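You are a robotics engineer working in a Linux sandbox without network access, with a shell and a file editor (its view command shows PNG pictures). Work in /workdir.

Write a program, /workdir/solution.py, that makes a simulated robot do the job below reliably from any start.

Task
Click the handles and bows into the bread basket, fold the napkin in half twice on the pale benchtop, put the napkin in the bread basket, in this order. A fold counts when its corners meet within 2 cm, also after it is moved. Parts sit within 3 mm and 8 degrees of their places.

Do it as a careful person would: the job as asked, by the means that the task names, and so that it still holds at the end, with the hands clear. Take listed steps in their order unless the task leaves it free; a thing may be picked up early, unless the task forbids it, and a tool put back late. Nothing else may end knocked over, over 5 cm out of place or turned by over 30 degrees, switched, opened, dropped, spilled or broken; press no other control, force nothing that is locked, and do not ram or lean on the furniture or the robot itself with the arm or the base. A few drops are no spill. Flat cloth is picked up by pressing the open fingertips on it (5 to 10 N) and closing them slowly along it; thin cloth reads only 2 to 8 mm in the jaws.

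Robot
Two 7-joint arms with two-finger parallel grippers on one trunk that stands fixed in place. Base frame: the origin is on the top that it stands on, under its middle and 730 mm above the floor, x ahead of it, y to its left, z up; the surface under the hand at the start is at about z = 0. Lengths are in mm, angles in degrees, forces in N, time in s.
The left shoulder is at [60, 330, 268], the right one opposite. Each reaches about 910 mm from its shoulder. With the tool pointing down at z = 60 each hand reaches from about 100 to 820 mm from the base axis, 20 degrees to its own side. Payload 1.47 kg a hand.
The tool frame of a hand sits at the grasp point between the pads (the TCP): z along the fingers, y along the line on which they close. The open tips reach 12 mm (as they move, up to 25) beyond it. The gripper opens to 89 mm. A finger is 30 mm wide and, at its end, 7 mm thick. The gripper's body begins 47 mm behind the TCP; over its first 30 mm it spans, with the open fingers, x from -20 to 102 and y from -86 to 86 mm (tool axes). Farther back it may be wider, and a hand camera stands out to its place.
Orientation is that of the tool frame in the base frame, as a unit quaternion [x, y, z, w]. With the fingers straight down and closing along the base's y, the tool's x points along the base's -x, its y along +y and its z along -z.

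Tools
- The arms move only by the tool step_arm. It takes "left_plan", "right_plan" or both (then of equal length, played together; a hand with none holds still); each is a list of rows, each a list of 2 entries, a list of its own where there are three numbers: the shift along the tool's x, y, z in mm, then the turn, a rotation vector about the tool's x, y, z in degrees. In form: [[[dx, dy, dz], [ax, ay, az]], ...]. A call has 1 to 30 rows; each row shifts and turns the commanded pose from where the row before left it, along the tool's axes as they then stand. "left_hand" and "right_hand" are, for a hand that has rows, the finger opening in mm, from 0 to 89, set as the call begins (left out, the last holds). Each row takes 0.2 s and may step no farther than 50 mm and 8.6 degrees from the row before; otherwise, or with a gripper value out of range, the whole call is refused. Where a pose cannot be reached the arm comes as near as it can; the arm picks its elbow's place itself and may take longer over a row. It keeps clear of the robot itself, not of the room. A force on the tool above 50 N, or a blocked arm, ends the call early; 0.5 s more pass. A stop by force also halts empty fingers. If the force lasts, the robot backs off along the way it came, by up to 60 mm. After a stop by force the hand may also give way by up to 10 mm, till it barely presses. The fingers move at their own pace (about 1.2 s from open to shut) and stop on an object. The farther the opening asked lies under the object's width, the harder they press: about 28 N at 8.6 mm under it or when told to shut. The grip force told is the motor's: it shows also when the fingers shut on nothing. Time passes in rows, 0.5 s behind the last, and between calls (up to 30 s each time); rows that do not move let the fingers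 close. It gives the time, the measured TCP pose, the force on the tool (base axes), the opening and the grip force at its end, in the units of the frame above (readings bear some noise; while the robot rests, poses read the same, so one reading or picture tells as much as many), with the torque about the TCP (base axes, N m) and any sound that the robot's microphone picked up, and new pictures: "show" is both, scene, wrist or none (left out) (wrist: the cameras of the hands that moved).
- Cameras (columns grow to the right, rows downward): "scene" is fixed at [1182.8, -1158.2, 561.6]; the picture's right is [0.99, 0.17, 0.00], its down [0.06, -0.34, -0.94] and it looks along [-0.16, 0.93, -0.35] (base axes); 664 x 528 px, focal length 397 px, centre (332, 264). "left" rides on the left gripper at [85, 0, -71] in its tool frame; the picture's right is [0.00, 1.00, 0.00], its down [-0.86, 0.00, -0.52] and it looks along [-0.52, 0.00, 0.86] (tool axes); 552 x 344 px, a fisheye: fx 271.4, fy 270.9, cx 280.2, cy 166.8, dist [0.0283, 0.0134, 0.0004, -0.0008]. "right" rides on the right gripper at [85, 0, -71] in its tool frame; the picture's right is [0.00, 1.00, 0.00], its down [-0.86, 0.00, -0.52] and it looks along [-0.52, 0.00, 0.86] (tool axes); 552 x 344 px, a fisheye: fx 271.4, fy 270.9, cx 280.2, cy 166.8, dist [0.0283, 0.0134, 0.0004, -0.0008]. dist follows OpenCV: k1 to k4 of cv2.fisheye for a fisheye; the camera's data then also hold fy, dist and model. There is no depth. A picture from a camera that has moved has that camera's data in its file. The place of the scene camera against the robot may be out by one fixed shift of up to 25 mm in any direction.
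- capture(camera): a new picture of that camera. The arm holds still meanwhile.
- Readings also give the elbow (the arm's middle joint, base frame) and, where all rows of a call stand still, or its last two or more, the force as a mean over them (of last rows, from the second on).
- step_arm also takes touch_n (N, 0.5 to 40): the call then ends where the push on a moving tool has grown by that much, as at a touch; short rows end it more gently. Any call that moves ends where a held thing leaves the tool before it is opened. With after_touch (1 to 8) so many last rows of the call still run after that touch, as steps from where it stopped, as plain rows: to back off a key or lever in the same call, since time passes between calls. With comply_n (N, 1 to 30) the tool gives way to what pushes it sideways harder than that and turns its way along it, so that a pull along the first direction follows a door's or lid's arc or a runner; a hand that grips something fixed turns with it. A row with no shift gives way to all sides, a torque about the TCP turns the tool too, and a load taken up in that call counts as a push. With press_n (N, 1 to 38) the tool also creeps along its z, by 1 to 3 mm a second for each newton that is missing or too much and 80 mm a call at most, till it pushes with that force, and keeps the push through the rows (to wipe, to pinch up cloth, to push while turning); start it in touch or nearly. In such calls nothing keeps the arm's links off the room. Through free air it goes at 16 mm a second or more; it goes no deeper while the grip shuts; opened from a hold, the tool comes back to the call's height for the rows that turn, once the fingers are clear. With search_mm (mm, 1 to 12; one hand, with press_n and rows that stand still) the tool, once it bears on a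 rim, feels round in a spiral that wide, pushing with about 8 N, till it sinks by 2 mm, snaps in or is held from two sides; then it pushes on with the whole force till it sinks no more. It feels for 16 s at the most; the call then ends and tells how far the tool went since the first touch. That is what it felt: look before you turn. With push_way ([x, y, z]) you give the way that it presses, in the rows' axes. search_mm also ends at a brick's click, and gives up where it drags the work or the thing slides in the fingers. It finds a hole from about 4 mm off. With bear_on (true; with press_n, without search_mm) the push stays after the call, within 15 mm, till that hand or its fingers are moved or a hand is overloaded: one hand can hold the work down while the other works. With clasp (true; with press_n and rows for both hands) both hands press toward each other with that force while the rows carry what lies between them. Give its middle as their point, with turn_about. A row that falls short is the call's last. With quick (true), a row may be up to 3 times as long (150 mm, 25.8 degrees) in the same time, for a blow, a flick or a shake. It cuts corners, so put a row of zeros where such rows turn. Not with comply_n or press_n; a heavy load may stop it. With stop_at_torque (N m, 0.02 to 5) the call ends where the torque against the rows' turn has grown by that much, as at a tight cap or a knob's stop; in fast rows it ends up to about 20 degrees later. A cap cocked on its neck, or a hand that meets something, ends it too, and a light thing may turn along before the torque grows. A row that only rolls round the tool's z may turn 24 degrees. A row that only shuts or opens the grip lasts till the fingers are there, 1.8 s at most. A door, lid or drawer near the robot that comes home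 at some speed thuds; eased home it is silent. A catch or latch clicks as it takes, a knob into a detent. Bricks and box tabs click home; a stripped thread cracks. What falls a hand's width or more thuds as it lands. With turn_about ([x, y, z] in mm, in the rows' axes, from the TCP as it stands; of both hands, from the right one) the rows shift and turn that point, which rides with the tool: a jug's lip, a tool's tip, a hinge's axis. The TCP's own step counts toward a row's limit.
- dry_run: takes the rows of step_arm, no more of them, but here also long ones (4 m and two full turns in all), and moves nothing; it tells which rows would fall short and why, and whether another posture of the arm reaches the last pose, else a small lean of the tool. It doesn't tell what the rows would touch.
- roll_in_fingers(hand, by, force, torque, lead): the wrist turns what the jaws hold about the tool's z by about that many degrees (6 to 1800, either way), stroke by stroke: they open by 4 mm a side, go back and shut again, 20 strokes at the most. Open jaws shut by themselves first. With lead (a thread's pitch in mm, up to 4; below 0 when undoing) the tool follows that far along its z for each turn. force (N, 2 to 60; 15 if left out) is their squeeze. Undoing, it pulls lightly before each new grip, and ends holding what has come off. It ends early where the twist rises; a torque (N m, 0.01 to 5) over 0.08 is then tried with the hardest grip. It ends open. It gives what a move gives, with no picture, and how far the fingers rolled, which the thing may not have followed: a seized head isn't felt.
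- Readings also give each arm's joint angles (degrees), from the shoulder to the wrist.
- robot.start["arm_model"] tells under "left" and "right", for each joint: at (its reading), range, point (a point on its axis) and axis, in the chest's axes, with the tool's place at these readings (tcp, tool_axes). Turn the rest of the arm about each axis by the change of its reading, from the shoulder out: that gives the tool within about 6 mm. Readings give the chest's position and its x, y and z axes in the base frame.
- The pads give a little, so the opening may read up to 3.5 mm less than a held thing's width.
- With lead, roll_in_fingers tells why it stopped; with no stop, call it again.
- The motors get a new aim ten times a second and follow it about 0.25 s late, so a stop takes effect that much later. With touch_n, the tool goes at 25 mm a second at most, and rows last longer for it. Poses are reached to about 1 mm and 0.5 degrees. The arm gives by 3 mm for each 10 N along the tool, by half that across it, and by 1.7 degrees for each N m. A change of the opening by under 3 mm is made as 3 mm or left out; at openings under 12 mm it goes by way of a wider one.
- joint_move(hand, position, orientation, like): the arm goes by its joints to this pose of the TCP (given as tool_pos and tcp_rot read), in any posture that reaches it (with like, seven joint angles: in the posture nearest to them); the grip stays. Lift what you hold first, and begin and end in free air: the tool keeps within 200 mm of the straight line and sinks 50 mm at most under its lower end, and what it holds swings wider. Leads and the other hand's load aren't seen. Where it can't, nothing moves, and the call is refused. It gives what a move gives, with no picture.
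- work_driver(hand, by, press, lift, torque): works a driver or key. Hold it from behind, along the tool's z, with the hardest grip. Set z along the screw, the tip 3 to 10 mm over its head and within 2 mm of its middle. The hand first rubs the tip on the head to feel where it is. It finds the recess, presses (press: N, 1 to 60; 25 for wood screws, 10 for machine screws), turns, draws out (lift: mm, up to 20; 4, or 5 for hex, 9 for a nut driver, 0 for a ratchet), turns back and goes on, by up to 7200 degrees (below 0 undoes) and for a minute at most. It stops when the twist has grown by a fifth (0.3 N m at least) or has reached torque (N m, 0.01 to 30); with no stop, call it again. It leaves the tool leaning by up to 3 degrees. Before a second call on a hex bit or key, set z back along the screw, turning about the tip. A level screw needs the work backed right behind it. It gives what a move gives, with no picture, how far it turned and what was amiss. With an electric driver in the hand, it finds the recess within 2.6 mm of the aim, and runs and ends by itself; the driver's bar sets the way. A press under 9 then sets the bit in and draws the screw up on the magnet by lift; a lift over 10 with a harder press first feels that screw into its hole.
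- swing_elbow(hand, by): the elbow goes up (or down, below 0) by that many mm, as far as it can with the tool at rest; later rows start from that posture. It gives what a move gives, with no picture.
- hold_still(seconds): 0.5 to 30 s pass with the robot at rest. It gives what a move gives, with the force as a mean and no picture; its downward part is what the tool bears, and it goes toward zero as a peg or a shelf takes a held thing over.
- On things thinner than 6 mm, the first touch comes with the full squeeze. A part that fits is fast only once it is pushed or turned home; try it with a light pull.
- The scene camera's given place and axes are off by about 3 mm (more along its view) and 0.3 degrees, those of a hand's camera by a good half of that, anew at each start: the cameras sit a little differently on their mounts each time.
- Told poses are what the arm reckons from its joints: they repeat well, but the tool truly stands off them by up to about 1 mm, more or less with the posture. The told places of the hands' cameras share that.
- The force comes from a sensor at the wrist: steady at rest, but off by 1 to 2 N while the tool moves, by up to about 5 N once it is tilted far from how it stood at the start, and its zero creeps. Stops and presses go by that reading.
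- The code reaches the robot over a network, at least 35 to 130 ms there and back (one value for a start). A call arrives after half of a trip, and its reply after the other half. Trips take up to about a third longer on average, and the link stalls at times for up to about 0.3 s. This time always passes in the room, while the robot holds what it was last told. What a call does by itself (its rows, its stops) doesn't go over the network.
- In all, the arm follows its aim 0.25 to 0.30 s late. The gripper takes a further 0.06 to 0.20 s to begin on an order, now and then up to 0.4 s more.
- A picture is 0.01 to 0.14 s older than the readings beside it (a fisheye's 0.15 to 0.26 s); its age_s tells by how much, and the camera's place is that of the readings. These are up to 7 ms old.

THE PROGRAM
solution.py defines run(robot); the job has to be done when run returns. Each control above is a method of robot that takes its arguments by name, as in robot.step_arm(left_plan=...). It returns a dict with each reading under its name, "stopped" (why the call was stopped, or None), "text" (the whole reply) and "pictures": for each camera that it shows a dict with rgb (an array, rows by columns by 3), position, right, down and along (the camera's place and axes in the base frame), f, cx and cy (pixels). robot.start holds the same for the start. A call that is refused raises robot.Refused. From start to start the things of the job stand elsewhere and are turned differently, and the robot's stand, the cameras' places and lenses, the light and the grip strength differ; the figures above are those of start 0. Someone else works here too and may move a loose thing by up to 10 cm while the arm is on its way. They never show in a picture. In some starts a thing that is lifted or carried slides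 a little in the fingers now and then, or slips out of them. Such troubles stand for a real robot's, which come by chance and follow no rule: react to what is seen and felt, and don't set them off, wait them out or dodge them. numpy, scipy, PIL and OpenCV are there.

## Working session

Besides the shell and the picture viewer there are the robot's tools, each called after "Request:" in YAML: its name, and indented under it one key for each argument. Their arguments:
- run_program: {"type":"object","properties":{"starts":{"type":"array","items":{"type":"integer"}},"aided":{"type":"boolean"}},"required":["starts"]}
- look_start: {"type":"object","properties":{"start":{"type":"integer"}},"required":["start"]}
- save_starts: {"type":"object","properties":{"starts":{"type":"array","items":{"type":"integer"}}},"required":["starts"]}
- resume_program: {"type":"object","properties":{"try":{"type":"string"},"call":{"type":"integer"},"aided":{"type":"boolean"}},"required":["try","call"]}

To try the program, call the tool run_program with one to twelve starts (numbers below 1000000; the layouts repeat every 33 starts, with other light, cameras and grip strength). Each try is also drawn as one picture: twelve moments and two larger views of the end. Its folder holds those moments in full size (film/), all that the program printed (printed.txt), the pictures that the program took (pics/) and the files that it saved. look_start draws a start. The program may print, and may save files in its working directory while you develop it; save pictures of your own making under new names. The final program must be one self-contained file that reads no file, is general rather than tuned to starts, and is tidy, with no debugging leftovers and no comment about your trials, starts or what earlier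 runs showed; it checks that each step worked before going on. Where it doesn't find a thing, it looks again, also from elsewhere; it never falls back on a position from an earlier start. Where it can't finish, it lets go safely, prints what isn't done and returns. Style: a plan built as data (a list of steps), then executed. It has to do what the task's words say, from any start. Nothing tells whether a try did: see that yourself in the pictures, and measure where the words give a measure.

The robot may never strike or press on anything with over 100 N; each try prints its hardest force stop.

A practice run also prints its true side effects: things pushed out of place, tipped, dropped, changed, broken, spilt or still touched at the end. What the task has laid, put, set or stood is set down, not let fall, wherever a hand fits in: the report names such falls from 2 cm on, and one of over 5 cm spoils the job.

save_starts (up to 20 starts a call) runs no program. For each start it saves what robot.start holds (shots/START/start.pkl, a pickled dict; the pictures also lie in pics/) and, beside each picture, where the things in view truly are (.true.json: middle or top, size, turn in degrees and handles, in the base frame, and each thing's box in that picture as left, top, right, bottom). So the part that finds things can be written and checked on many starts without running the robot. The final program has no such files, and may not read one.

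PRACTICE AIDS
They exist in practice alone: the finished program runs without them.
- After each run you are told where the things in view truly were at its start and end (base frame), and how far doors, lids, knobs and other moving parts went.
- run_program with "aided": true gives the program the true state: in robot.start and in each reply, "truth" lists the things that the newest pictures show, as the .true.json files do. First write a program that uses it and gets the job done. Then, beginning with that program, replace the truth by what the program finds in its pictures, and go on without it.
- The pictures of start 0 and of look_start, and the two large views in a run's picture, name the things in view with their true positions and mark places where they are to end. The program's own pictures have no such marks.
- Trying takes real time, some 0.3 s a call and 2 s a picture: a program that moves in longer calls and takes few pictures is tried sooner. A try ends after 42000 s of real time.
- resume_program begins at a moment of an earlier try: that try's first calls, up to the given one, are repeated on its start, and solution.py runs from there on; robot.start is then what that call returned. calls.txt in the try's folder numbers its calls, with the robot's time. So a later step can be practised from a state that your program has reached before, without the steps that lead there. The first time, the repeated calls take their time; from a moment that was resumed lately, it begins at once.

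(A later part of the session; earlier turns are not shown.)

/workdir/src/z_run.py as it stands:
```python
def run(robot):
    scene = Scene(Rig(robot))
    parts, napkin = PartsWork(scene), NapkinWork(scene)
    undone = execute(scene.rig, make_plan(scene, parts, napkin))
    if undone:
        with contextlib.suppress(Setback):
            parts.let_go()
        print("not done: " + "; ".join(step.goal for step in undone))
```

```bash
cd /workdir; for s in 149 142 101 104; do echo "=== $s"; cut -c1-200 runs/116_start$s/log.txt; done
```

```text
=== 149
both [[106,462,0],[-554,462,0]]
  NAP t82 n12 [[-69,126,1],[-65,200,1],[35,420,1],[-98,263,1]] d[74,312,140,242,71,206] area 0.32 rect [125,299]
   seen [('c2:1', 0.988), ('c3:2', 0.93), ('c0:3', 0.88)]
   draw out
   pinch 32 [('r', 'c0:62', '[-12,149]', 2.2)]
  NAP t106 n15 [[-150,31,3],[-136,129,1],[26,302,1],[-159,252,1]] d[99,323,221,237,125,192] area 0.13 rect [119,136]
   seen [('c3:3', 0.983), ('c2:8', 0.975)]
   pinch 32 [('l', 'c3:27', '[-133,248]', 2.5)]
   pair span 198 [0, 0] [2.2, 1.4]
   hung span 277 [2.2, 1.4] t143
   let go [('r', 1.4, 0)]
  NAP t157 n18 [[-117,360,3],[-171,64,1],[129,22,3],[161,295,16]] d[301,419,286,303,404,275] area 0.96 rect [321,293]
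   seen [('c1:4', 0.973), ('c0:3', 0.959)]
   let go [('l', 2.2, 15)]
   pinch 32 [('l', 'c1:26', '[-147,75]', 2.5)]
   pinch 32 [('r', 'c0:27', '[-100,340]', 2.2)]
   pair span 269 [-180, 180] [2.5, 2.2]
   hung span 293 [2.5, 2.2] t227
   let go [('l', 2.5, 15)]
  NAP t238 n21 [[-148,266,7],[163,283,3],[159,26,1],[-153,30,1]] d[311,391,236,257,404,312] area 0.93 rect [315,282]
   seen [('c2:4', 0.982), ('c3:4', 0.981), ('c1:21', 0.905)]
   let go [('r', 2.2, 0)]
done: spread the napkin
   pinch 32 [('l', 'c1:100', '[135,187]', 2.2)]
   pinch 32 [('r', 'c0:77', '[-133,190]', 2.5)]
   pair span 268 [0, 180] [2.2, 2.5]
   hanging t288 n22 [[-145,-14,-35],[165,-8,-34],[171,-30,-39],[-142,-31,-39]] d[310,316,18,23,308,313]
   landed t292 n23 [[-148,42,1],[168,42,1],[170,39,1],[-146,37,2]] d[316,318,5,4,314,316]
   let go [('l', 2.2, 0), ('r', 2.5, 0)]
  NAP t320 n29 [[-148,42,1],[168,42,1],[170,39,1],[-146,37,2]] d[316,318,5,4,314,316] area 0.54 rect [319,159]
done: fold the napkin in half
   pinch 40 [('l', 'c3:157', '[11,49]', 14.0), ('r', 'c0:211', '[8,185]', 15.1)]
   pinch 44 [('l', 'c3:157', '[11,49]', 4.0), ('r', 'c0:211', '[8,185]', 3.2)]
   hanging t363 n30 [[-153,39,20],[-152,40,18],[-142,34,18],[-158,33,22]] d[2,12,8,12,10,17]
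   landed t368 n31 [[-63,39,3],[-59,39,2],[-55,35,1],[-64,36,4]] d[4,9,3,6,6,10]
   let go [('l', 4.0, 0), ('r', 3.2, 0)]
  NAP t383 n33 [[-63,39,3],[-60,39,2],[-55,35,1],[-64,37,4]] d[3,9,2,6,5,10] area 0.28 rect [162,160]
done: fold it in half again
  NAP t404 n37 [[-63,39,3],[-60,39,2],[-55,35,1],[-64,37,4]] d[3,9,2,6,5,10] area 0.28 rect [161,161]
   pinch 58 [('l', 'c2:145', '[65,116]', 4.7)]
   hanging t430 n38 [[360,36,22],[358,37,20],[365,51,17],[361,8,31]] d[3,17,29,16,31,45]
   landed t435 n39 [[376,168,8],[370,166,8],[373,165,6],[375,167,11]] d[6,5,3,4,6,6]
   let go [('l', 4.7, 0)]
  NAP t452 n43 [[376,167,8],[370,165,8],[373,164,6],[376,166,11]] d[6,5,3,4,7,6] area 0.26 rect [162,159]
done: lay it in the basket
AGAIN
  NAP t460 n46 [[376,167,8],[370,165,8],[373,164,6],[376,166,11]] d[6,5,3,4,7,6] area 0.25 rect [161,157]
   seen [('c3:2', 0.953), ('c1:156', 0.933), ('c1:213', 0.88), ('c0:150', 0.876)]
   draw out
setback (spread the napkin): no hand can take the napkin where it lies
  NAP t472 n49 [[376,167,8],[370,165,8],[373,164,6],[376,166,11]] d[6,5,3,4,7,6] area 0.24 rect [163,151]
   seen [('c2:2', 0.954), ('c1:154', 0.914), ('c0:153', 0.885), ('c1:212', 0.877)]
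   draw out
setback (spread the napkin): no hand can take the napkin where it lies
  NAP t482 n52 [[376,167,8],[370,165,8],[373,164,6],[376,166,11]] d[6,5,3,4,7,6] area 0.25 rect [163,154]
   seen [('c3:1', 0.974), ('c1:158', 0.909), ('c0:154', 0.889), ('c1:212', 0.887)]
   draw out
setback (spread the napkin): no hand can take the napkin where it lies
  NAP t496 n55 [[376,167,8],[370,165,8],[373,164,6],[376,166,11]] d[6,5,3,4,7,6] area 0.25 rect [161,155]
   seen [('c3:1', 0.944), ('c1:161', 0.943), ('c1:213', 0.914), ('c0:154', 0.912)]
   draw out
setback (spread the napkin): no hand can take the napkin where it lies
  NAP t509 n58 [[376,167,8],[370,165,8],[373,164,6],[376,166,11]] d[6,5,3,4,7,6] area 0.25 rect [163,155]
   seen [('c3:1', 0.958), ('c1:160', 0.934), ('c1:210', 0.878), ('c0:153', 0.867)]
   draw out
setback (spread the napkin): no hand can take the napkin where it lies
  NAP t521 n61 [[376,167,8],[370,165,8],[373,164,6],[376,166,11]] d[6,5,3,4,7,6] area 0.25 rect [160,156]
   seen [('c2:2', 0.951), ('c1:155', 0.926), ('c1:213', 0.883), ('c0:150', 0.869)]
   draw out
setback (spread the napkin): no hand can take the napkin where it lies
  NAP t529 n64 [[376,167,8],[370,165,8],[373,164,6],[376,166,11]] d[6,5,3,4,7,6] area 0.24 rect [163,153]
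   seen [('c2:1', 0.954), ('c1:154', 0.914), ('c0:153', 0.889), ('c1:212', 0.873)]
   draw out
setback (spread the napkin): no hand can take the napkin where it lies
  NAP t540 n67 [[376,167,8],[370,165,8],[373,164,6],[376,166,11]] d[6,5,3,4,7,6] area 0.25 rect [164,154]
   seen [('c3:1', 0.973), ('c1:159', 0.925), ('c0:153', 0.884), ('c1:212', 0.878)]
   draw out
setback (spread the napkin): no hand can take the napkin where it lies
  NAP t553 n70 [[376,167,8],[370,165,8],[373,164,6],[376,166,11]] d[6,5,3,4,7,6] area 0.25 rect [161,155]
   seen [('c3:2', 0.962), ('c1:159', 0.942), ('c1:213', 0.915), ('c0:153', 0.893)]
   draw out
setback (spread the napkin): no hand can take the napkin where it lies
  NAP t566 n73 [[376,167,8],[370,165,8],[373,164,6],[376,166,11]] d[6,5,3,4,7,6] area 0.25 rect [163,154]
   seen [('c3:1', 0.963), ('c1:158', 0.929), ('c1:211', 0.888), ('c0:153', 0.875)]
   draw out
setback (spread the napkin): no hand can take the napkin where it lies
  NAP t579 n76 [[376,167,8],[370,165,8],[373,164,6],[376,166,11]] d[6,5,3,4,7,6] area 0.25 rect [161,157]
   seen [('c3:2', 0.955), ('c1:156', 0.936), ('c1:212', 0.88), ('c0:150', 0.876)]
   draw out
setback (spread the napkin): no hand can take the napkin where it lies
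  NAP t587 n79 [[376,167,8],[370,165,8],[373,164,6],[376,166,11]] d[6,5,3,4,7,6] area 0.24 rect [162,152]
   seen [('c2:1', 0.954), ('c1:154', 0.914), ('c0:153', 0.888), ('c1:212', 0.876)]
   draw out
setback (spread the napkin): no hand can take the napkin where it lies
cpu 68
=== 142
lead [[566,148,0],[99,614,0]]
  NAP t86 n15 [[-57,166,1],[-52,245,1],[46,451,1],[-81,318,1]] d[79,303,155,228,79,183] area 0.28 rect [112,287]
   seen [('c2:4', 0.987), ('c3:4', 0.956), ('c0:3', 0.888)]
   pinch 32 [('l', 'c0:29', '[-42,191]', 1.9)]
   pinch 32 [('r', 'c3:27', '[-63,338]', 1.9)]
   pair span 149 [-270, 90] [1.9, 1.9]
   hung span 207 [1.9, 1.9] t139
   let go [('l', 1.9, 0)]
  NAP t152 n18 [[148,303,7],[142,46,1],[-164,43,3],[-91,262,9]] d[257,407,243,306,318,232] area 0.88 rect [310,288]
   seen [('c1:2', 0.985), ('c0:33', 0.953)]
   let go [('r', 1.9, 1)]
   pinch 32 [('l', 'c1:29', '[118,63]', 2.6)]
   pinch 32 [('r', 'c0:25', '[127,317]', 2.6)]
   pair span 254 [0, -180] [2.6, 2.6]
   hung span 284 [2.6, 2.6] t213
   let go [('l', 2.6, 0)]
  NAP t226 n21 [[-122,299,18],[152,314,1],[170,19,2],[-92,19,9]] d[275,405,283,295,383,262] area 0.89 rect [294,289]
   seen [('c2:2', 0.983), ('c3:28', 0.952), ('c1:14', 0.906)]
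   let go [('r', 2.6, 0)]
done: spread the napkin
   pinch 32 [('l', 'c1:137', '[139,177]', 1.9)]
   pinch 32 [('r', 'c0:129', '[-103,172]', 1.9)]
   pair span 242 [0, 0] [1.9, 1.9]
   hanging t268 n22 [[-105,10,1],[147,-21,-36],[155,-26,-39],[-98,-63,-29]] d[256,265,79,10,249,256]
   landed t272 n23 [[-101,94,1],[144,41,1],[152,39,4],[-105,50,10]] d[251,259,45,9,250,258]
   let go [('l', 1.9, 0), ('r', 1.9, 0)]
  NAP t298 n29 [[-100,93,1],[144,41,1],[152,39,4],[-104,48,10]] d[249,257,46,9,248,256] area 0.49 rect [292,160]
  check: the napkin measures [292. 160.] and is not folded square
done: fold the napkin in half
   pinch 40 [('l', 'c3:106', '[2,52]', 13.1), ('r', 'c0:137', '[-3,189]', 12.5)]
   pinch 44 [('l', 'c3:106', '[2,52]', 9.6)]
   lead 2.6
   hanging t335 n30 [[-54,117,12],[-61,104,1],[-111,31,32],[-136,22,27]] d[18,105,126,94,114,27]
   landed t340 n31 [[-36,115,1],[-24,118,2],[-3,28,2],[22,38,12]] d[12,94,98,92,93,29]
   let go [('l', 9.6, 0), ('r', 2.6, 0)]
  NAP t354 n33 [[-35,113,1],[-25,115,1],[-3,27,2],[22,38,12]] d[10,92,96,91,91,29] area 0.28 rect [165,186]
  check: the napkin measures [165. 186.] and is not folded square
done: fold it in half again
  NAP t376 n37 [[-35,113,1],[-25,115,1],[-3,27,2],[22,38,12]] d[10,92,96,91,91,29] area 0.28 rect [168,186]
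   pinch 58 [('r', 'c3:121', '[95,134]', 3.2)]
   hanging t402 n38 [[294,69,6],[332,72,1],[361,113,47],[357,14,11]] d[39,91,84,68,64,105]
   landed t407 n39 [[320,138,14],[343,133,10],[344,161,18],[359,147,25]] d[24,34,41,29,26,21]
   let go [('r', 3.5, 0)]
  NAP t422 n43 [[320,137,13],[342,133,8],[344,159,18],[360,145,22]] d[22,32,41,28,26,21] area 0.24 rect [156,166]
  check: the napkin measures [156. 166.] and is not folded square
done: lay it in the basket
AGAIN
  NAP t430 n46 [[320,137,13],[342,133,8],[344,159,18],[360,145,22]] d[22,32,41,28,26,21] area 0.24 rect [152,163]
   seen [('c0:94', 0.846)]
   draw out
setback (spread the napkin): no hand can take the napkin where it lies
  NAP t441 n49 [[320,137,13],[342,133,8],[344,159,18],[360,145,22]] d[22,32,41,28,26,21] area 0.24 rect [153,165]
   seen [('c0:96', 0.871)]
   draw out
setback (spread the napkin): no hand can take the napkin where it lies
  NAP t452 n52 [[320,137,13],[342,133,8],[344,159,18],[360,145,22]] d[22,32,41,28,26,21] area 0.23 rect [147,170]
   seen [('c0:95', 0.853)]
   draw out
setback (spread the napkin): no hand can take the napkin where it lies
  NAP t462 n55 [[320,137,13],[342,133,8],[344,159,18],[360,145,22]] d[22,32,41,28,26,21] area 0.24 rect [153,164]
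   seen [('c0:94', 0.845)]
   draw out
setback (spread the napkin): no hand can take the napkin where it lies
  NAP t479 n58 [[320,137,13],[342,133,8],[344,159,18],[360,145,22]] d[22,32,41,28,26,21] area 0.24 rect [150,165]
   seen [('c0:95', 0.859)]
   draw out
setback (spread the napkin): no hand can take the napkin where it lies
  NAP t489 n61 [[320,137,13],[342,133,8],[344,159,18],[360,145,22]] d[22,32,41,28,26,21] area 0.23 rect [145,170]
   seen [('c0:95', 0.841)]
   draw out
setback (spread the napkin): no hand can take the napkin where it lies
  NAP t499 n64 [[320,137,13],[342,133,8],[344,159,18],[360,145,22]] d[22,32,41,28,26,21] area 0.24 rect [150,166]
   seen [('c0:95', 0.862)]
   draw out
setback (spread the napkin): no hand can take the napkin where it lies
  NAP t510 n67 [[320,137,13],[342,133,8],[344,159,18],[360,145,22]] d[22,32,41,28,26,21] area 0.24 rect [153,163]
   seen [('c0:24', 0.872)]
   draw out
setback (spread the napkin): no hand can take the napkin where it lies
  NAP t526 n70 [[320,137,13],[342,133,8],[344,159,18],[360,145,22]] d[22,32,41,28,26,21] area 0.23 rect [145,171]
   seen [('c0:95', 0.854)]
   draw out
setback (spread the napkin): no hand can take the napkin where it lies
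  NAP t535 n73 [[320,137,13],[342,133,8],[344,159,18],[360,145,22]] d[22,32,41,28,26,21] area 0.24 rect [153,165]
   seen [('c0:95', 0.861)]
   draw out
setback (spread the napkin): no hand can take the napkin where it lies
  NAP t544 n76 [[320,137,13],[342,133,8],[344,159,18],[360,145,22]] d[22,32,41,28,26,21] area 0.24 rect [152,164]
   seen [('c0:93', 0.846)]
   draw out
setback (spread the napkin): no hand can take the napkin where it lies
  NAP t559 n79 [[320,137,13],[342,133,8],[344,159,18],[360,145,22]] d[22,32,41,28,26,21] area 0.23 rect [145,169]
   seen [('c0:94', 0.846)]
   draw out
setback (spread the napkin): no hand can take the napkin where it lies
cpu 65
=== 101
both [[564,149,0],[94,613,0]]
  NAP t101 n17 [[-120,226,1],[-89,294,1],[52,485,1],[-127,380,1]] d[75,312,154,238,94,208] area 0.31 rect [125,297]
   seen [('c2:1', 0.988), ('c3:0', 0.985), ('c0:1', 0.926)]
   pinch 32 [('r', 'c3:30', '[-99,390]', 2.4)]
   pinch 32 [('l', 'c0:30', '[-95,242]', 0.0)]
   let go [('l', 0.0, 0)]
   pinch 40 [('l', 'c0:30', '[-95,242]', 2.0)]
   pair span 148 [-270, 90] [2.0, 2.4]
   hung span 227 [2.0, 2.4] t167
   let go [('r', 2.4, 0)]
  NAP t180 n20 [[110,254,14],[150,46,7],[-155,47,1],[-137,307,10]] d[211,337,253,305,387,261] area 0.93 rect [310,300]
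   seen [('c2:1', 0.983), ('c1:4', 0.951), ('c3:26', 0.946)]
   let go [('l', 2.0, 0)]
done: spread the napkin
   pinch 32 [('l', 'c0:64', '[140,197]', 2.0)]
   pinch 32 [('r', 'c3:106', '[-121,202]', 2.0)]
   pair span 260 [0, 0] [2.0, 2.0]
   hanging t232 n21 [[146,7,5],[149,-44,-32],[-161,-26,-37],[-136,6,6]] d[63,311,282,310,292,59]
   landed t237 n22 [[163,40,1],[150,42,9],[-162,38,1],[-125,65,1]] d[16,325,290,312,276,46]
   let go [('l', 2.0, 0), ('r', 2.0, 0)]
  NAP t268 n28 [[162,39,1],[150,42,9],[-162,38,1],[-125,65,1]] d[15,325,289,312,276,46] area 0.53 rect [319,161]
done: fold the napkin in half
   pinch 40 [('l', 'c3:131', '[3,45]', 13.3), ('r', 'c3:169', '[-3,182]', 13.9)]
   pinch 44 [('l', 'c3:131', '[3,45]', 9.2), ('r', 'c3:169', '[-3,182]', 3.1)]
   hanging t303 n29 [[-111,104,1],[-92,29,33],[-127,49,18],[-146,124,32]] d[84,60,51,43,109,78]
   landed t308 n30 [[-73,98,1],[5,25,1],[-33,52,1],[-24,132,2]] d[107,61,60,47,111,80]
   let go [('l', 9.2, 0), ('r', 3.7, 0)]
  NAP t322 n32 [[-74,97,1],[5,25,1],[-33,53,1],[-25,131,3]] d[107,60,60,48,111,79] area 0.34 rect [201,190]
  check: the napkin measures [201. 190.] and is not folded square
done: fold it in half again
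  NAP t343 n36 [[-74,97,1],[5,25,1],[-33,53,1],[-25,131,3]] d[107,60,60,48,111,79] area 0.34 rect [201,190]
   pinch 58 [('r', 'c3:132', '[107,130]', 2.7)]
   hanging t366 n37 [[362,43,1],[393,94,39],[380,34,21],[310,47,14]] d[71,28,53,64,99,71]
   landed t371 n38 [[366,123,6],[413,203,6],[382,164,10],[309,160,7]] d[92,44,68,50,112,74]
   let go [('r', 2.7, 0)]
  NAP t386 n42 [[366,123,6],[413,203,6],[382,162,9],[309,160,7]] d[93,42,68,52,113,74] area 0.32 rect [194,199]
  check: the napkin measures [194. 199.] and is not folded square
done: lay it in the basket
AGAIN
  NAP t394 n45 [[366,123,6],[413,203,6],[382,162,9],[309,160,7]] d[93,42,68,52,113,74] area 0.32 rect [193,197]
   seen [('c1:4', 0.969), ('c0:1', 0.952), ('c1:138', 0.92)]
   draw out
setback (spread the napkin): no hand can take the napkin where it lies
  NAP t405 n48 [[366,123,6],[413,203,6],[382,162,9],[309,160,7]] d[93,42,68,52,113,74] area 0.33 rect [194,200]
   seen [('c1:3', 0.961), ('c0:1', 0.946), ('c1:138', 0.904), ('c3:100', 0.877)]
   draw out
setback (spread the napkin): no hand can take the napkin where it lies
  NAP t414 n51 [[366,123,6],[413,203,6],[382,162,9],[309,160,7]] d[93,42,68,52,113,74] area 0.33 rect [188,204]
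   seen [('c1:3', 0.962), ('c0:1', 0.947), ('c3:100', 0.897), ('c1:138', 0.894)]
   draw out
setback (spread the napkin): no hand can take the napkin where it lies
  NAP t425 n54 [[366,123,6],[413,203,6],[382,162,9],[309,160,7]] d[93,42,68,52,113,74] area 0.32 rect [195,194]
   seen [('c1:3', 0.96), ('c0:1', 0.949), ('c1:137', 0.904), ('c3:103', 0.899)]
   draw out
setback (spread the napkin): no hand can take the napkin where it lies
  NAP t440 n57 [[366,123,6],[413,203,6],[382,162,9],[309,160,7]] d[93,42,68,52,113,74] area 0.32 rect [191,197]
   seen [('c1:2', 0.964), ('c0:3', 0.942), ('c1:138', 0.894), ('c3:165', 0.865)]
   draw out
setback (spread the napkin): no hand can take the napkin where it lies
  NAP t450 n60 [[366,123,6],[413,203,6],[382,162,9],[309,160,7]] d[93,42,68,52,113,74] area 0.32 rect [189,203]
   seen [('c1:3', 0.966), ('c0:3', 0.95), ('c1:137', 0.888)]
   draw out
setback (spread the napkin): no hand can take the napkin where it lies
  NAP t466 n63 [[366,123,6],[413,203,6],[382,162,9],[309,160,7]] d[93,42,68,52,113,74] area 0.33 rect [187,203]
   seen [('c1:3', 0.96), ('c0:1', 0.947), ('c3:99', 0.874)]
   draw out
setback (spread the napkin): no hand can take the napkin where it lies
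  NAP t475 n66 [[366,123,6],[413,203,6],[382,162,9],[309,160,7]] d[93,42,68,52,113,74] area 0.33 rect [194,199]
   seen [('c1:3', 0.948), ('c0:2', 0.947), ('c1:138', 0.897)]
   draw out
setback (spread the napkin): no hand can take the napkin where it lies
  NAP t486 n69 [[366,123,6],[413,203,6],[382,162,9],[309,160,7]] d[93,42,68,52,113,74] area 0.32 rect [194,195]
   seen [('c0:1', 0.953), ('c1:2', 0.945), ('c1:138', 0.904)]
   draw out
setback (spread the napkin): no hand can take the napkin where it lies
  NAP t498 n72 [[366,123,6],[413,203,6],[382,162,9],[309,160,7]] d[93,42,68,52,113,74] area 0.32 rect [194,196]
   seen [('c1:2', 0.967), ('c0:2', 0.953), ('c3:105', 0.899), ('c1:137', 0.893)]
   draw out
setback (spread the napkin): no hand can take the napkin where it lies
  NAP t515 n75 [[366,123,6],[413,203,6],[382,162,9],[309,160,7]] d[93,42,68,52,113,74] area 0.32 rect [190,198]
   seen [('c1:1', 0.96), ('c0:2', 0.941), ('c1:137', 0.889), ('c3:165', 0.873)]
   draw out
setback (spread the napkin): no hand can take the napkin where it lies
  NAP t525 n78 [[366,123,6],[413,203,6],[382,162,9],[309,160,7]] d[93,42,68,52,113,74] area 0.32 rect [190,202]
   seen [('c1:3', 0.966), ('c0:3', 0.947), ('c3:106', 0.898), ('c1:137', 0.883)]
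   draw out
setback (spread the napkin): no hand can take the napkin where it lies
cpu 64
=== 104
both [[560,149,0],[91,614,0]]
  NAP t87 n17 [[-87,238,1],[-52,297,1],[86,476,2],[-71,351,1]] d[69,294,114,226,57,200] area 0.28 rect [115,290]
   seen [('c2:1', 0.986), ('c3:3', 0.937), ('c0:1', 0.895), ('c0:67', 0.888)]
   draw out
   pinch 32 [('l', 'c0:51', '[-37,230]', 3.2)]
  NAP t120 n20 [[84,44,1],[89,102,1],[117,334,1],[26,165,1]] d[57,291,134,234,89,192] area 0.16 rect [107,187]
   seen [('c3:2', 0.985), ('c2:58', 0.907)]
   pinch 32 [('r', 'c2:50', '[78,302]', 2.3)]
   pair span 256 [90, 180] [3.2, 2.3]
   hung span 308 [3.6, 2.3] t153
   let go [('l', 3.6, 0)]
  NAP t165 n23 [[159,286,1],[98,149,1],[-195,215,22],[-61,174,6]] d[151,362,247,300,161,141] area 0.51 rect [360,188]
   seen [('c1:5', 0.977), ('c3:5', 0.922), ('c0:45', 0.919)]
   pinch 32 [('l', 'c1:25', '[90,173]', 2.3)]
   pair span 272 [0, -180] [2.3, 2.3]
   hung span 313 [2.3, 2.3] t198
   let go [('r', 2.3, 0)]
  NAP t208 n26 [[47,62,1],[167,282,14],[-119,209,1],[30,324,1]] d[250,221,262,295,144,189] area 0.53 rect [284,255]
   seen [('c2:2', 0.988), ('c0:0', 0.986)]
   pinch 32 [('r', 'c0:30', '[34,89]', 2.0)]
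   pair span 231 [-90, 0] [2.3, 2.3]
   hung span 263 [2.3, 2.0] t243
   let go [('l', 2.3, 0)]
  NAP t255 n29 [[-150,283,18],[91,282,8],[190,73,1],[-111,29,1]] d[241,400,257,231,324,304] area 0.86 rect [308,271]
   seen [('c3:5', 0.973)]
   pinch 32 [('l', 'c3:24', '[-93,45]', 2.0)]
   pair span 247 [0, 90] [2.0, 2.0]
   hung span 264 [2.0, 2.0] t284
   let go [('r', 2.0, 0)]
  NAP t298 n32 [[-111,272,12],[-122,139,1],[107,34,4],[142,282,12]] d[134,322,254,252,301,250] area 0.76 rect [279,273]
   seen [('c2:3', 0.98), ('c1:75', 0.946), ('c0:52', 0.902)]
   pinch 32 [('r', 'c2:27', '[86,52]', 2.0)]
   pair span 240 [-90, 0] [2.0, 2.0]
   hung span 262 [2.0, 2.0] t329
   let go [('l', 2.0, 0)]
  NAP t341 n35 [[192,71,1],[-105,28,1],[-146,276,17],[98,287,9]] d[301,396,236,253,329,244] area 0.86 rect [306,275]
   seen [('c1:4', 0.965)]
   pinch 32 [('l', 'c1:26', '[-85,45]', 2.0)]
   pair span 248 [0, 90] [2.0, 2.0]
   hung span 267 [2.0, 2.0] t374
   let go [('r', 2.0, 1)]
  NAP t386 n38 [[112,30,1],[142,283,13],[-105,272,14],[-136,151,1]] d[255,326,276,247,307,126] area 0.79 rect [283,280]
   seen [('c0:4', 0.979), ('c3:25', 0.862)]
   pinch 32 [('r', 'c0:26', '[92,47]', 2.0)]
   pair span 244 [-90, 0] [2.0, 2.0]
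   hung span 263 [2.0, 2.0] t419
   let go [('l', 2.0, 0)]
  NAP t430 n41 [[-150,281,14],[96,282,12],[193,69,1],[-109,27,1]] d[245,403,258,234,327,305] area 0.85 rect [306,272]
   seen [('c3:3', 0.968), ('c1:52', 0.867)]
   pinch 32 [('l', 'c3:27', '[-89,45]', 2.3)]
   pair span 246 [0, 90] [2.0, 2.0]
   hung span 263 [2.0, 2.0] t463
   let go [('r', 2.0, 0)]
  NAP t476 n44 [[-113,273,12],[-132,139,1],[97,25,2],[143,279,13]] d[136,325,256,256,309,258] area 0.77 rect [278,280]
   seen [('c2:1', 0.982), ('c1:73', 0.95)]
   pinch 32 [('r', 'c2:29', '[75,44]', 2.0)]
   pair span 249 [-90, 0] [2.3, 2.0]
   hung span 263 [2.0, 2.0] t508
   let go [('l', 2.0, 0)]
setback (spread the napkin): the napkin would not open out
   let go [('r', 2.0, 0)]
  NAP t526 n47 [[192,68,1],[-108,28,1],[-145,281,2],[100,279,16]] d[303,399,231,256,327,246] area 0.89 rect [309,285]
   seen [('c0:5', 0.971), ('c1:2', 0.958), ('c2:22', 0.953)]
   pinch 32 [('l', 'c1:28', '[-86,45]', 2.3)]
   pinch 32 [('r', 'c2:25', '[-126,297]', 1.6)]
   pair span 255 [0, -180] [2.3, 1.6]
   hung span 287 [2.3, 1.6] t575
   let go [('l', 2.3, 0)]
  NAP t587 n50 [[144,25,1],[146,283,2],[-131,277,20],[-168,47,1]] d[257,373,313,277,392,233] area 0.89 rect [308,284]
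   seen [('c3:2', 0.981), ('c0:5', 0.972), ('c1:22', 0.939)]
   let go [('r', 1.6, 0)]
done: spread the napkin
   pinch 32 [('l', 'c1:103', '[127,182]', 2.3)]
   pinch 32 [('r', 'c2:83', '[-123,194]', 2.0)]
   pair span 251 [0, 0] [2.3, 2.0]
   hanging t636 n51 [[145,-32,-33],[143,-3,-27],[-138,-31,-33],[-158,-42,-31]] d[30,284,303,283,304,23]
   landed t640 n52 [[155,40,2],[151,41,1],[-150,44,16],[-156,44,19]] d[4,305,311,302,307,6]
   let go [('l', 2.0, 0), ('r', 2.0, 0)]
  NAP t667 n58 [[156,40,2],[151,41,1],[-150,44,16],[-155,43,19]] d[5,306,311,302,307,6] area 0.53 rect [316,161]
done: fold the napkin in half
   pinch 40 [('l', 'c2:145', '[-5,40]', 13.7), ('r', 'c2:199', '[-4,178]', 13.7)]
   pinch 44 [('l', 'c2:145', '[-5,40]', 3.2), ('r', 'c2:199', '[-4,178]', 3.6)]
   hanging t701 n59 [[-107,34,22],[-123,43,21],[-136,36,31],[-136,32,36]] d[18,30,32,18,23,7]
   landed t706 n60 [[-21,30,1],[-25,32,4],[-28,32,17],[-21,27,10]] d[5,17,9,13,9,11]
   let go [('l', 3.2, 0), ('r', 3.6, 0)]
  NAP t719 n62 [[-21,30,1],[-25,32,4],[-28,32,17],[-21,27,11]] d[5,17,10,13,9,10] area 0.28 rect [162,161]
done: fold it in half again
  NAP t737 n66 [[-21,30,1],[-25,32,4],[-28,32,17],[-21,27,11]] d[5,17,10,13,9,10] area 0.28 rect [162,160]
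   pinch 58 [('r', 'c0:143', '[98,110]', 4.9)]
   hanging t762 n67 [[361,61,1],[359,48,5],[367,37,16],[365,36,20]] d[14,29,31,17,20,5]
   landed t767 n68 [[369,152,6],[371,155,10],[372,160,21],[374,167,13]] d[6,17,17,12,12,10]
   let go [('r', 4.9, 0)]
  NAP t781 n72 [[369,152,6],[372,155,10],[372,160,21],[374,167,12]] d[6,17,17,12,12,11] area 0.27 rect [163,159]
done: lay it in the basket
cpu 60
```

```bash
cd /workdir && ls -l --time-style=full-iso solution.py runs/116_start*/log.txt | awk '{print $7,$9}'; cat > nl.sh <<'EOF'
#!/bin/bash
r=$1; shift
for s in "$@"; do echo "=== $s"; sed '/^AGAIN/,$d' runs/${r}_start$s/log.txt | grep -v "let go\|^done" | sed 's/^ *//; s/, /,/g' | cut -c1-190; done
EOF
chmod +x nl.sh; ./nl.sh 116 99 103 106 113
```

```text
11:25:43.686718764 runs/116_start101/log.txt
11:51:00.154774189 runs/116_start103/log.txt
11:49:50.934771659 runs/116_start104/log.txt
11:30:26.262729092 runs/116_start106/log.txt
11:49:41.186771303 runs/116_start113/log.txt
11:53:19.026779265 runs/116_start117/log.txt
11:58:06.001071350 runs/116_start118/log.txt
11:55:50.462784800 runs/116_start119/log.txt
11:38:42.206747218 runs/116_start129/log.txt
11:27:25.670722491 runs/116_start142/log.txt
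11:28:57.530725848 runs/116_start149/log.txt
11:54:56.902782842 runs/116_start99/log.txt
11:05:01.141296192 solution.py
=== 99
both [[563,144,0],[97,612,0]]
NAP t79 n15 [[-85,154,2],[-35,219,1],[132,390,1],[-24,331,1]] d[82,320,187,239,113,167] area 0.30 rect [120,301]
seen [('c2:2',0.985),('c0:3',0.947),('c3:22',0.907)]
pinch 32 [('l','c2:31','[102,388]',2.5)]
pinch 32 [('r','c0:27','[-59,164]',2.8)]
pair span 275 [0,0] [2.5,2.8]
hung span 345 [2.5,2.8] t130
NAP t144 n18 [[-178,275,1],[-31,191,1],[191,279,96],[34,146,6]] d[169,381,248,257,79,225] area 0.43 rect [427,165]
seen [('c3:4',0.981),('c0:1',0.951)]
pinch 32 [('r','c3:26','[24,170]',2.0)]
pair span 192 [0,0] [2.5,2.0]
hung span 292 [1.7,2.0] t173
NAP t187 n21 [[-136,18,1],[168,69,1],[101,284,21],[-157,278,17]] d[308,356,261,225,386,258] area 0.86 rect [305,275]
seen [('c0:2',0.98),('c2:44',0.919)]
pinch 32 [('l','c0:29','[-113,36]',2.0)]
pair span 254 [0,90] [2.5,2.0]
hung span 263 [2.0,2.0] t221
NAP t232 n24 [[148,282,15],[104,33,4],[-164,139,1],[-110,274,13]] d[253,344,259,289,323,145] area 0.81 rect [290,281]
seen [('c1:5',0.983),('c3:55',0.924),('c2:12',0.863)]
pinch 32 [('r','c1:25','[84,48]',2.0)]
pair span 244 [-90,0] [2.0,2.0]
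hung span 264 [2.0,2.0] t261
NAP t274 n27 [[109,279,18],[-142,279,16],[-117,25,1],[191,69,1]] d[250,340,226,255,394,311] area 0.86 rect [309,273]
seen [('c2:3',0.973),('c0:48',0.918)]
pinch 32 [('l','c2:27','[-95,41]',2.0)]
pair span 250 [0,90] [2.0,2.0]
hung span 263 [2.0,2.0] t307
NAP t318 n30 [[-197,84,1],[-107,273,23],[150,279,18],[109,26,2]] d[210,399,311,258,328,257] area 0.85 rect [298,281]
seen [('c3:3',0.985),('c0:3',0.976),('c1:51',0.903)]
pinch 32 [('l','c3:28','[96,51]',2.0)]
pinch 32 [('r','c0:28','[-173,99]',0.0)]
pinch 40 [('r','c0:28','[-173,99]',0.0)]
pinch 48 [('r','c0:28','[-173,99]',0.0)]
setback (spread the napkin): the fingers did not get hold of the napkin
NAP t403 n36 [[-196,56,1],[-98,253,22],[153,271,7],[112,19,2]] d[221,410,310,253,316,256] area 0.87 rect [313,285]
seen [('c3:4',0.973),('c2:21',0.963),('c1:56',0.9)]
pinch 32 [('r','c1:27','[-118,272]',0.0)]
pinch 40 [('r','c1:27','[-118,272]',2.8)]
pinch 32 [('l','c2:15','[138,273]',1.1)]
pinch 40 [('l','c2:15','[138,273]',2.5)]
pair span 257 [0,0] [2.5,2.8]
hung span 265 [2.5,2.8] t475
NAP t487 n39 [[-177,59,1],[-110,284,20],[129,288,36],[138,60,2]] d[236,384,315,240,335,231] area 0.85 rect [316,277]
seen [('c0:4',0.971)]
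pinch 32 [('r','c0:27','[-162,81]',2.0)]
pair span 362 [0,0] [2.5,2.0]
hung span 342 [2.5,2.0] t521
NAP t532 n42 [[-188,287,17],[23,121,27],[187,325,31],[64,128,2]] d[268,376,298,262,49,234] area 0.50 rect [364,198]
seen [('c3:0',0.962),('c1:5',0.908),('c0:18',0.866)]
pinch 32 [('l','c3:29','[63,158]',2.0)]
pair span 266 [0,0] [2.0,2.0]
hung span 284 [2.0,2.0] t560
NAP t572 n45 [[-147,281,18],[-139,25,10],[168,29,1],[160,279,14]] d[256,404,308,308,393,251] area 0.92 rect [318,288]
seen [('c1:3',0.957)]
pinch 32 [('r','c1:28','[-123,47]',2.0)]
pair span 359 [0,0] [2.0,2.0]
hung span 343 [2.0,2.0] t605
NAP t617 n48 [[-15,172,1],[-188,282,13],[58,123,1],[167,264,16]] d[205,87,205,292,355,179] area 0.47 rect [285,232]
seen [('c2:1',0.979),('c3:20',0.936)]
pinch 32 [('l','c2:29','[56,153]',2.5)]
pair span 262 [0,0] [2.0,2.0]
hung span 285 [2.0,2.0] t650
NAP t664 n51 [[-162,40,1],[-146,302,14],[160,281,17],[151,28,1]] d[262,402,313,307,404,253] area 0.92 rect [315,288]
seen [('c0:3',0.97)]
pinch 32 [('r','c0:27','[-144,61]',2.0)]
pair span 368 [0,0] [2.0,2.0]
hung span 341 [2.0,2.0] t694
NAP t706 n54 [[-185,278,15],[-14,162,1],[166,322,52],[41,101,2]] d[207,356,287,246,82,259] area 0.50 rect [369,206]
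seen [('c3:1',0.981)]
pinch 32 [('l','c3:29','[44,129]',2.5)]
pair span 265 [0,0] [2.5,2.0]
hung span 282 [2.5,2.0] t738
NAP t749 n57 [[-154,284,6],[-153,22,1],[156,22,1],[156,278,15]] d[262,405,310,309,402,256] area 0.93 rect [317,290]
seen [('c1:5',0.969),('c0:26',0.951)]
pinch 32 [('l','c1:27','[-131,38]',2.0)]
pinch 32 [('r','c0:24','[-131,293]',2.5)]
pair span 255 [0,180] [2.0,2.0]
setback (spread the napkin): the napkin has left the fingers
EXC TimeUp() [('run',2317),('execute',2104),('spread',1900),('g',2260),('look',1716),('look',515),('reach',397),('glide',393),('glide_all',390),('play',384),('c',2292)]
cpu 58
=== 103
lead [[457,510,0],[-203,511,0]]
NAP t78 n15 [[-92,201,1],[-77,260,1],[80,440,1],[-60,359,7]] d[61,294,161,239,101,162] area 0.26 rect [99,287]
seen [('c2:2',0.988),('c2:113',0.947),('c0:2',0.896),('c0:60',0.811)]
pinch 32 [('l','c2:30','[50,443]',2.2)]
pinch 32 [('r','c0:28','[-83,228]',3.2)]
pair span 253 [0,90] [2.2,3.2]
hung span 308 [2.2,3.2] t121
NAP t133 n18 [[-184,274,1],[-92,187,1],[176,282,13],[-7,102,1]] d[127,360,247,285,120,257] area 0.43 rect [258,251]
seen [('c3:3',0.974),('c0:2',0.962)]
pinch 32 [('r','c3:28','[-14,129]',2.5)]
pair span 238 [0,0] [2.2,2.5]
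hung span 257 [2.2,2.5] t166
NAP t179 n21 [[-127,21,1],[22,86,1],[120,290,43],[-132,282,14]] d[162,367,261,230,250,254] area 0.70 rect [279,275]
seen [('c1:86',0.917)]
pinch 32 [('l','c1:57','[70,56]',2.5)]
pair span 295 [0,90] [2.5,2.5]
hung span 338 [2.5,2.9] t214
NAP t228 n24 [[135,201,2],[170,289,84],[7,198,10],[-11,302,1]] d[125,128,178,201,200,106] area 0.31 rect [249,154]
seen [('c0:0',0.976),('c2:5',0.94)]
pinch 32 [('r','c2:25','[14,222]',2.5)]
pair span 176 [0,0] [2.5,2.5]
hung span 318 [2.5,2.5] t264
NAP t275 n27 [[28,227,9],[98,317,1],[-168,284,14],[-42,235,1]] d[114,204,71,268,162,136] area 0.26 rect [285,130]
seen [('c0:33',0.93),('c3:28',0.911)]
pinch 32 [('l','c0:31','[-3,226]',2.5)]
pair span 158 [-180,0] [2.5,2.5]
hung span 174 [2.5,2.5] t306
NAP t318 n30 [[45,54,3],[-34,150,1],[-86,270,36],[76,263,3]] d[124,255,211,135,158,165] area 0.44 rect [183,254]
seen [('c0:78',0.972),('c1:42',0.948),('c2:69',0.876)]
pinch 32 [('r','c0:55','[98,66]',2.2)]
pair span 221 [90,180] [2.5,2.2]
hung span 238 [2.5,2.2] t351
NAP t366 n33 [[-118,305,1],[-47,68,13],[120,150,4],[89,310,19]] d[248,284,208,186,278,164] area 0.60 rect [308,220]
seen [('c1:2',0.94),('c2:66',0.903)]
pinch 32 [('l','c1:31','[-27,91]',2.5)]
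pair span 208 [180,-180] [2.5,2.2]
hung span 221 [2.5,2.2] t397
NAP t414 n36 [[-113,315,1],[135,280,23],[149,19,1],[-115,48,1]] d[251,396,267,262,342,267] area 0.70 rect [259,277]
seen [('c2:2',0.981),('c3:17',0.897)]
pinch 32 [('r','c2:28','[126,35]',2.2)]
pair span 252 [90,180] [2.5,2.2]
hung span 268 [2.5,2.2] t449
NAP t460 n39 [[190,94,1],[123,269,13],[-136,290,14],[-97,32,3]] d[188,381,293,260,323,261] area 0.80 rect [302,267]
seen [('c0:2',0.941)]
pinch 32 [('l','c3:56','[-60,75]',2.2)]
pair span 217 [-180,-180] [2.2,2.2]
hung span 246 [2.2,2.2] t490
NAP t511 n42 [[180,66,1],[-22,164,12],[-83,267,1],[141,258,2]] d[225,331,196,120,188,224] area 0.63 rect [280,249]
seen [('c0:3',0.935),('c2:60',0.914),('c2:22',0.893)]
setback (spread the napkin): the napkin would not open out
NAP t529 n45 [[180,66,1],[-22,164,12],[-83,267,1],[154,252,3]] d[225,331,188,120,197,237] area 0.66 rect [282,247]
seen [('c0:2',0.979),('c2:25',0.91)]
pinch 32 [('l','c0:31','[165,93]',2.2)]
pinch 32 [('r','c2:24','[-83,291]',2.5)]
pair span 318 [0,-180] [2.2,2.5]
hung span 347 [2.2,2.5] t575
NAP t587 n48 [[200,280,92],[23,108,7],[-130,322,13],[17,152,1]] d[261,342,241,263,45,225] area 0.45 rect [276,230]
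seen [('c1:4',0.975),('c2:24',0.913)]
NAP t603 n51 [[212,307,58],[23,108,8],[-130,322,14],[17,152,1]] d[279,345,256,263,45,225] area 0.50 rect [381,208]
seen [('c1:2',0.98),('c2:25',0.902)]
draw out
pinch 32 [('l','c3:18','[13,134]',2.5)]
NAP t634 n54 [[201,310,53],[130,33,15],[-109,135,1],[40,115,1]] d[288,360,258,261,123,150] area 0.48 rect [265,231]
seen [('c2:24',0.958)]
pinch 32 [('r','c2:12','[-98,133]',3.2)]
pair span 246 [90,-180] [2.5,3.2]
hung span 266 [2.5,3.2] t666
NAP t680 n57 [[176,52,1],[156,273,2],[-129,284,31],[-135,59,3]] d[222,384,311,287,361,227] area 0.84 rect [311,261]
seen [('c3:2',0.976),('c0:2',0.972),('c1:44',0.935)]
pinch 32 [('l','c1:64','[147,209]',2.2)]
pinch 32 [('r','c2:73','[-113,213]',2.2)]
pair span 260 [0,180] [2.2,2.2]
hanging t731 n58 [[171,-41,-35],[157,-5,-26],[-143,-7,-14],[-128,-58,-28]] d[40,317,300,300,290,55]
landed t736 n59 [[177,38,1],[169,43,1],[-146,48,1],[-137,45,9]] d[9,323,314,315,306,12]
NAP t764 n65 [[177,38,2],[169,43,1],[-146,48,1],[-137,44,8]] d[9,323,314,315,306,12] area 0.53 rect [321,158]
setback (fold it in half again): the two hands do not get at the strip
EXC TimeUp() [('run',2317),('execute',2104),('spread',1900),('g',2260),('look',1716),('look',515),('reach',397),('glide',393),('glide_all',390),('play',384),('c',2292)]
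cpu 65
=== 106
lead [[563,147,0],[96,613,0]]
NAP t81 n15 [[-56,154,3],[-20,213,1],[136,403,1],[-11,307,1]] d[69,315,160,246,94,176] area 0.27 rect [98,299]
seen [('c3:3',0.972),('c2:3',0.94),('c0:1',0.898)]
pinch 32 [('l','c2:27','[110,398]',2.9)]
pinch 32 [('r','c3:27','[16,304]',0.0)]
!! step_arm 125.6 stopped in row 2 (right hand): the held thing left the tool; the commanded pose is now the measured one
pinch 40 [('r','c3:27','[16,304]',0.0)]
pinch 48 [('r','c3:27','[16,304]',3.2)]
pair span 133 [90,0] [3.2,3.2]
hung span 141 [1.9,3.2] t153
NAP t165 n18 [[-74,237,1],[-121,84,1],[126,268,5],[-51,292,3]] d[161,202,59,308,220,178] area 0.44 rect [299,188]
seen [('c1:4',0.973)]
pinch 32 [('r','c1:26','[-120,110]',1.9)]
pair span 261 [90,0] [1.9,1.9]
hung span 310 [1.9,1.9] t193
NAP t205 n21 [[-87,94,1],[-169,283,12],[133,239,15],[83,188,2]] d[206,263,194,305,270,72] area 0.56 rect [280,228]
seen [('c0:2',0.965),('c3:61',0.931),('c1:44',0.892)]
pinch 32 [('l','c0:30','[-69,118]',1.9)]
pair span 190 [0,90] [1.9,1.9]
hung span 260 [1.9,1.9] t235
NAP t248 n24 [[147,280,19],[-101,283,3],[-178,51,1],[120,27,1]] d[249,397,254,244,339,299] area 0.88 rect [299,285]
seen [('c3:3',0.978),('c2:2',0.974)]
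pinch 32 [('l','c0:103','[113,182]',2.6)]
pinch 32 [('r','c1:84','[-139,208]',1.9)]
pair span 254 [0,0] [2.6,1.9]
hanging t298 n25 [[154,-14,-32],[-126,-38,-34],[-149,-41,-37],[150,-19,-31]] d[282,305,7,23,277,300]
landed t302 n26 [[160,41,1],[-155,39,1],[-154,39,2],[154,41,2]] d[315,314,6,1,309,308]
NAP t326 n32 [[159,41,1],[-155,39,1],[-154,37,2],[154,41,2]] d[315,313,6,2,309,308] area 0.52 rect [312,163]
pinch 40 [('l','c2:148','[-6,44]',12.8),('r','c2:210','[-4,184]',13.4)]
pinch 44 [('l','c2:148','[-6,44]',2.9)]
lead 3.2
hanging t366 n33 [[-115,31,6],[-121,12,40],[-122,10,41],[-114,29,26]] d[39,42,20,3,22,25]
landed t370 n34 [[-42,29,2],[-11,6,1],[-13,5,1],[-13,21,1]] d[38,37,30,2,15,16]
NAP t384 n36 [[-42,29,2],[-12,7,1],[-13,5,2],[-14,20,1]] d[37,37,30,2,14,15] area 0.29 rect [173,168]
NAP t404 n40 [[-42,29,2],[-12,7,1],[-13,5,2],[-14,20,1]] d[37,37,30,2,14,15] area 0.29 rect [173,168]
pinch 58 [('r','c3:140','[95,108]',9.3)]
hanging t426 n41 [[348,47,1],[381,43,24],[386,45,26],[340,65,1]] d[41,45,19,5,52,55]
landed t430 n42 [[366,154,7],[392,178,6],[393,177,6],[356,152,6]] d[36,36,10,2,45,45]
NAP t446 n46 [[367,154,7],[392,178,6],[393,177,6],[357,153,6]] d[35,35,10,2,44,44] area 0.27 rect [181,158]
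check: the napkin measures [181. 158.] and is not folded square
=== 113
both [[556,415,0],[-104,412,0]]
NAP t100 n17 [[-6,259,9],[-3,324,1],[159,501,1],[-21,421,1]] d[66,293,163,240,98,197] area 0.31 rect [140,298]
seen [('c2:3',0.981),('c3:3',0.969),('c0:2',0.909),('c0:67',0.869)]
draw out
pinch 32 [('l','c0:50','[37,285]',3.9)]
NAP t131 n20 [[108,19,1],[86,84,1],[191,305,1],[42,179,1]] d[69,298,173,245,104,195] area 0.25 rect [125,246]
seen [('c2:3',0.977),('c3:5',0.972),('c1:10',0.872)]
pinch 32 [('r','c2:83','[110,289]',2.3)]
pair span 241 [180,90] [3.5,2.3]
hung span 272 [2.0,2.3] t168
NAP t182 n23 [[174,256,4],[20,88,7],[-173,323,14],[-77,126,1]] d[229,354,283,304,105,219] area 0.44 rect [293,203]
seen [('c3:2',0.978),('c1:2',0.973),('c0:1',0.959)]
pinch 32 [('l','c1:29','[24,116]',2.3)]
pair span 218 [-180,180] [2.3,2.3]
hung span 265 [2.3,2.3] t217
NAP t229 n26 [[55,55,1],[161,279,23],[-142,239,2],[74,271,21]] d[249,270,218,306,87,219] area 0.43 rect [275,244]
seen [('c0:1',0.936)]
pinch 32 [('r','c0:29','[41,80]',2.0)]
pair span 232 [90,0] [2.3,2.0]
hung span 262 [2.3,2.0] t263
NAP t276 n29 [[-132,284,13],[109,272,13],[197,63,1],[-108,33,1]] d[241,396,252,227,323,306] area 0.83 rect [308,267]
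seen [('c2:1',0.987),('c3:2',0.975)]
pinch 32 [('l','c2:30','[177,86]',2.3)]
pinch 32 [('r','c3:29','[-97,60]',2.0)]
pair span 276 [0,0] [2.3,2.0]
hung span 283 [2.3,2.0] t332
NAP t342 n32 [[-159,36,1],[149,20,1],[165,282,2],[-147,286,13]] d[308,407,251,263,398,312] area 0.90 rect [316,283]
seen [('c1:1',0.98),('c2:22',0.957),('c0:3',0.939)]
pinch 32 [('l','c2:106','[135,181]',2.0)]
pinch 32 [('r','c3:93','[-135,194]',2.0)]
pair span 270 [0,-180] [2.0,2.0]
hanging t389 n33 [[-142,-17,-35],[166,-34,-38],[169,-11,-35],[-140,-12,-37]] d[309,311,6,23,307,309]
landed t393 n34 [[-144,41,2],[167,37,3],[171,41,1],[-144,41,1]] d[311,315,1,6,311,315]
NAP t419 n40 [[-143,41,2],[166,36,4],[170,41,1],[-143,41,1]] d[309,313,1,7,309,313] area 0.54 rect [317,159]
setback (fold it in half again): the two hands do not get at the strip
NAP t476 n43 [[-143,41,2],[166,36,4],[170,41,1],[-143,41,1]] d[309,313,1,7,309,313] area 0.54 rect [318,159]
seen [('c0:158',0.982),('c0:1',0.975),('c2:157',0.971),('c1:1',0.954)]
pinch 32 [('l','c2:27','[153,62]',2.3)]
pinch 32 [('r','c0:29','[-129,67]',2.0)]
pair span 282 [0,0] [2.3,2.0]
hung span 290 [2.3,2.0] t525
NAP t538 n46 [[-143,293,13],[168,275,19],[176,289,13],[-15,74,3]] d[312,319,253,17,272,288] area 0.49 rect [302,213]
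seen [('c3:2',0.973),('c1:81',0.935)]
pinch 32 [('l','c3:31','[-10,105]',2.0)]
pair span 211 [-180,90] [2.0,2.0]
hung span 258 [2.0,2.0] t574
NAP t586 n49 [[-95,285,20],[-63,107,2],[137,33,1],[151,276,26]] d[182,343,246,214,274,245] area 0.76 rect [289,272]
seen []
pinch 32 [('r','c2:59','[101,79]',1.2)]
pinch 40 [('r','c2:59','[101,79]',2.0)]
pair span 212 [90,0] [2.0,2.0]
setback (spread the napkin): the napkin has left the fingers
NAP t673 n55 [[161,48,2],[0,63,1],[229,48,7],[126,279,29]] d[162,68,235,230,251,253] area 0.38 rect [209,281]
seen [('c2:1',0.976),('c1:26',0.959)]
draw out
pinch 32 [('l','c0:59','[103,56]',2.0)]
setback (spread the napkin): the napkin is nowhere to be seen
NAP t722 n61 [[165,43,1],[28,39,1],[234,44,5],[144,279,32]] d[137,69,239,206,269,253] area 0.36 rect [199,282]
seen [('c1:27',0.959),('c2:3',0.957)]
draw out
pinch 32 [('l','c2:27','[207,45]',2.7)]
NAP t762 n66 [[163,42,1],[8,50,1],[159,45,4],[169,287,27]] d[155,6,246,151,287,243] area 0.32 rect [159,264]
seen []
pinch 32 [('r','c3:18','[158,273]',2.7)]
pair span 223 [-180,90] [2.7,2.7]
hung span 246 [2.7,2.7] t801
NAP t815 n69 [[-71,27,12],[172,66,1],[120,354,4],[-113,278,38]] d[246,378,256,292,357,247] area 0.81 rect [287,307]
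seen [('c1:1',0.984),('c2:4',0.983)]
EXC TimeUp() [('run',2317),('execute',2104),('spread',1913),('g',2260),('hang',1886),('g',2260),('take_pair',1871),('<genexpr>',1871),('try_travel',480),('park',469),('swing_to',421),('rise'
cpu 68
```

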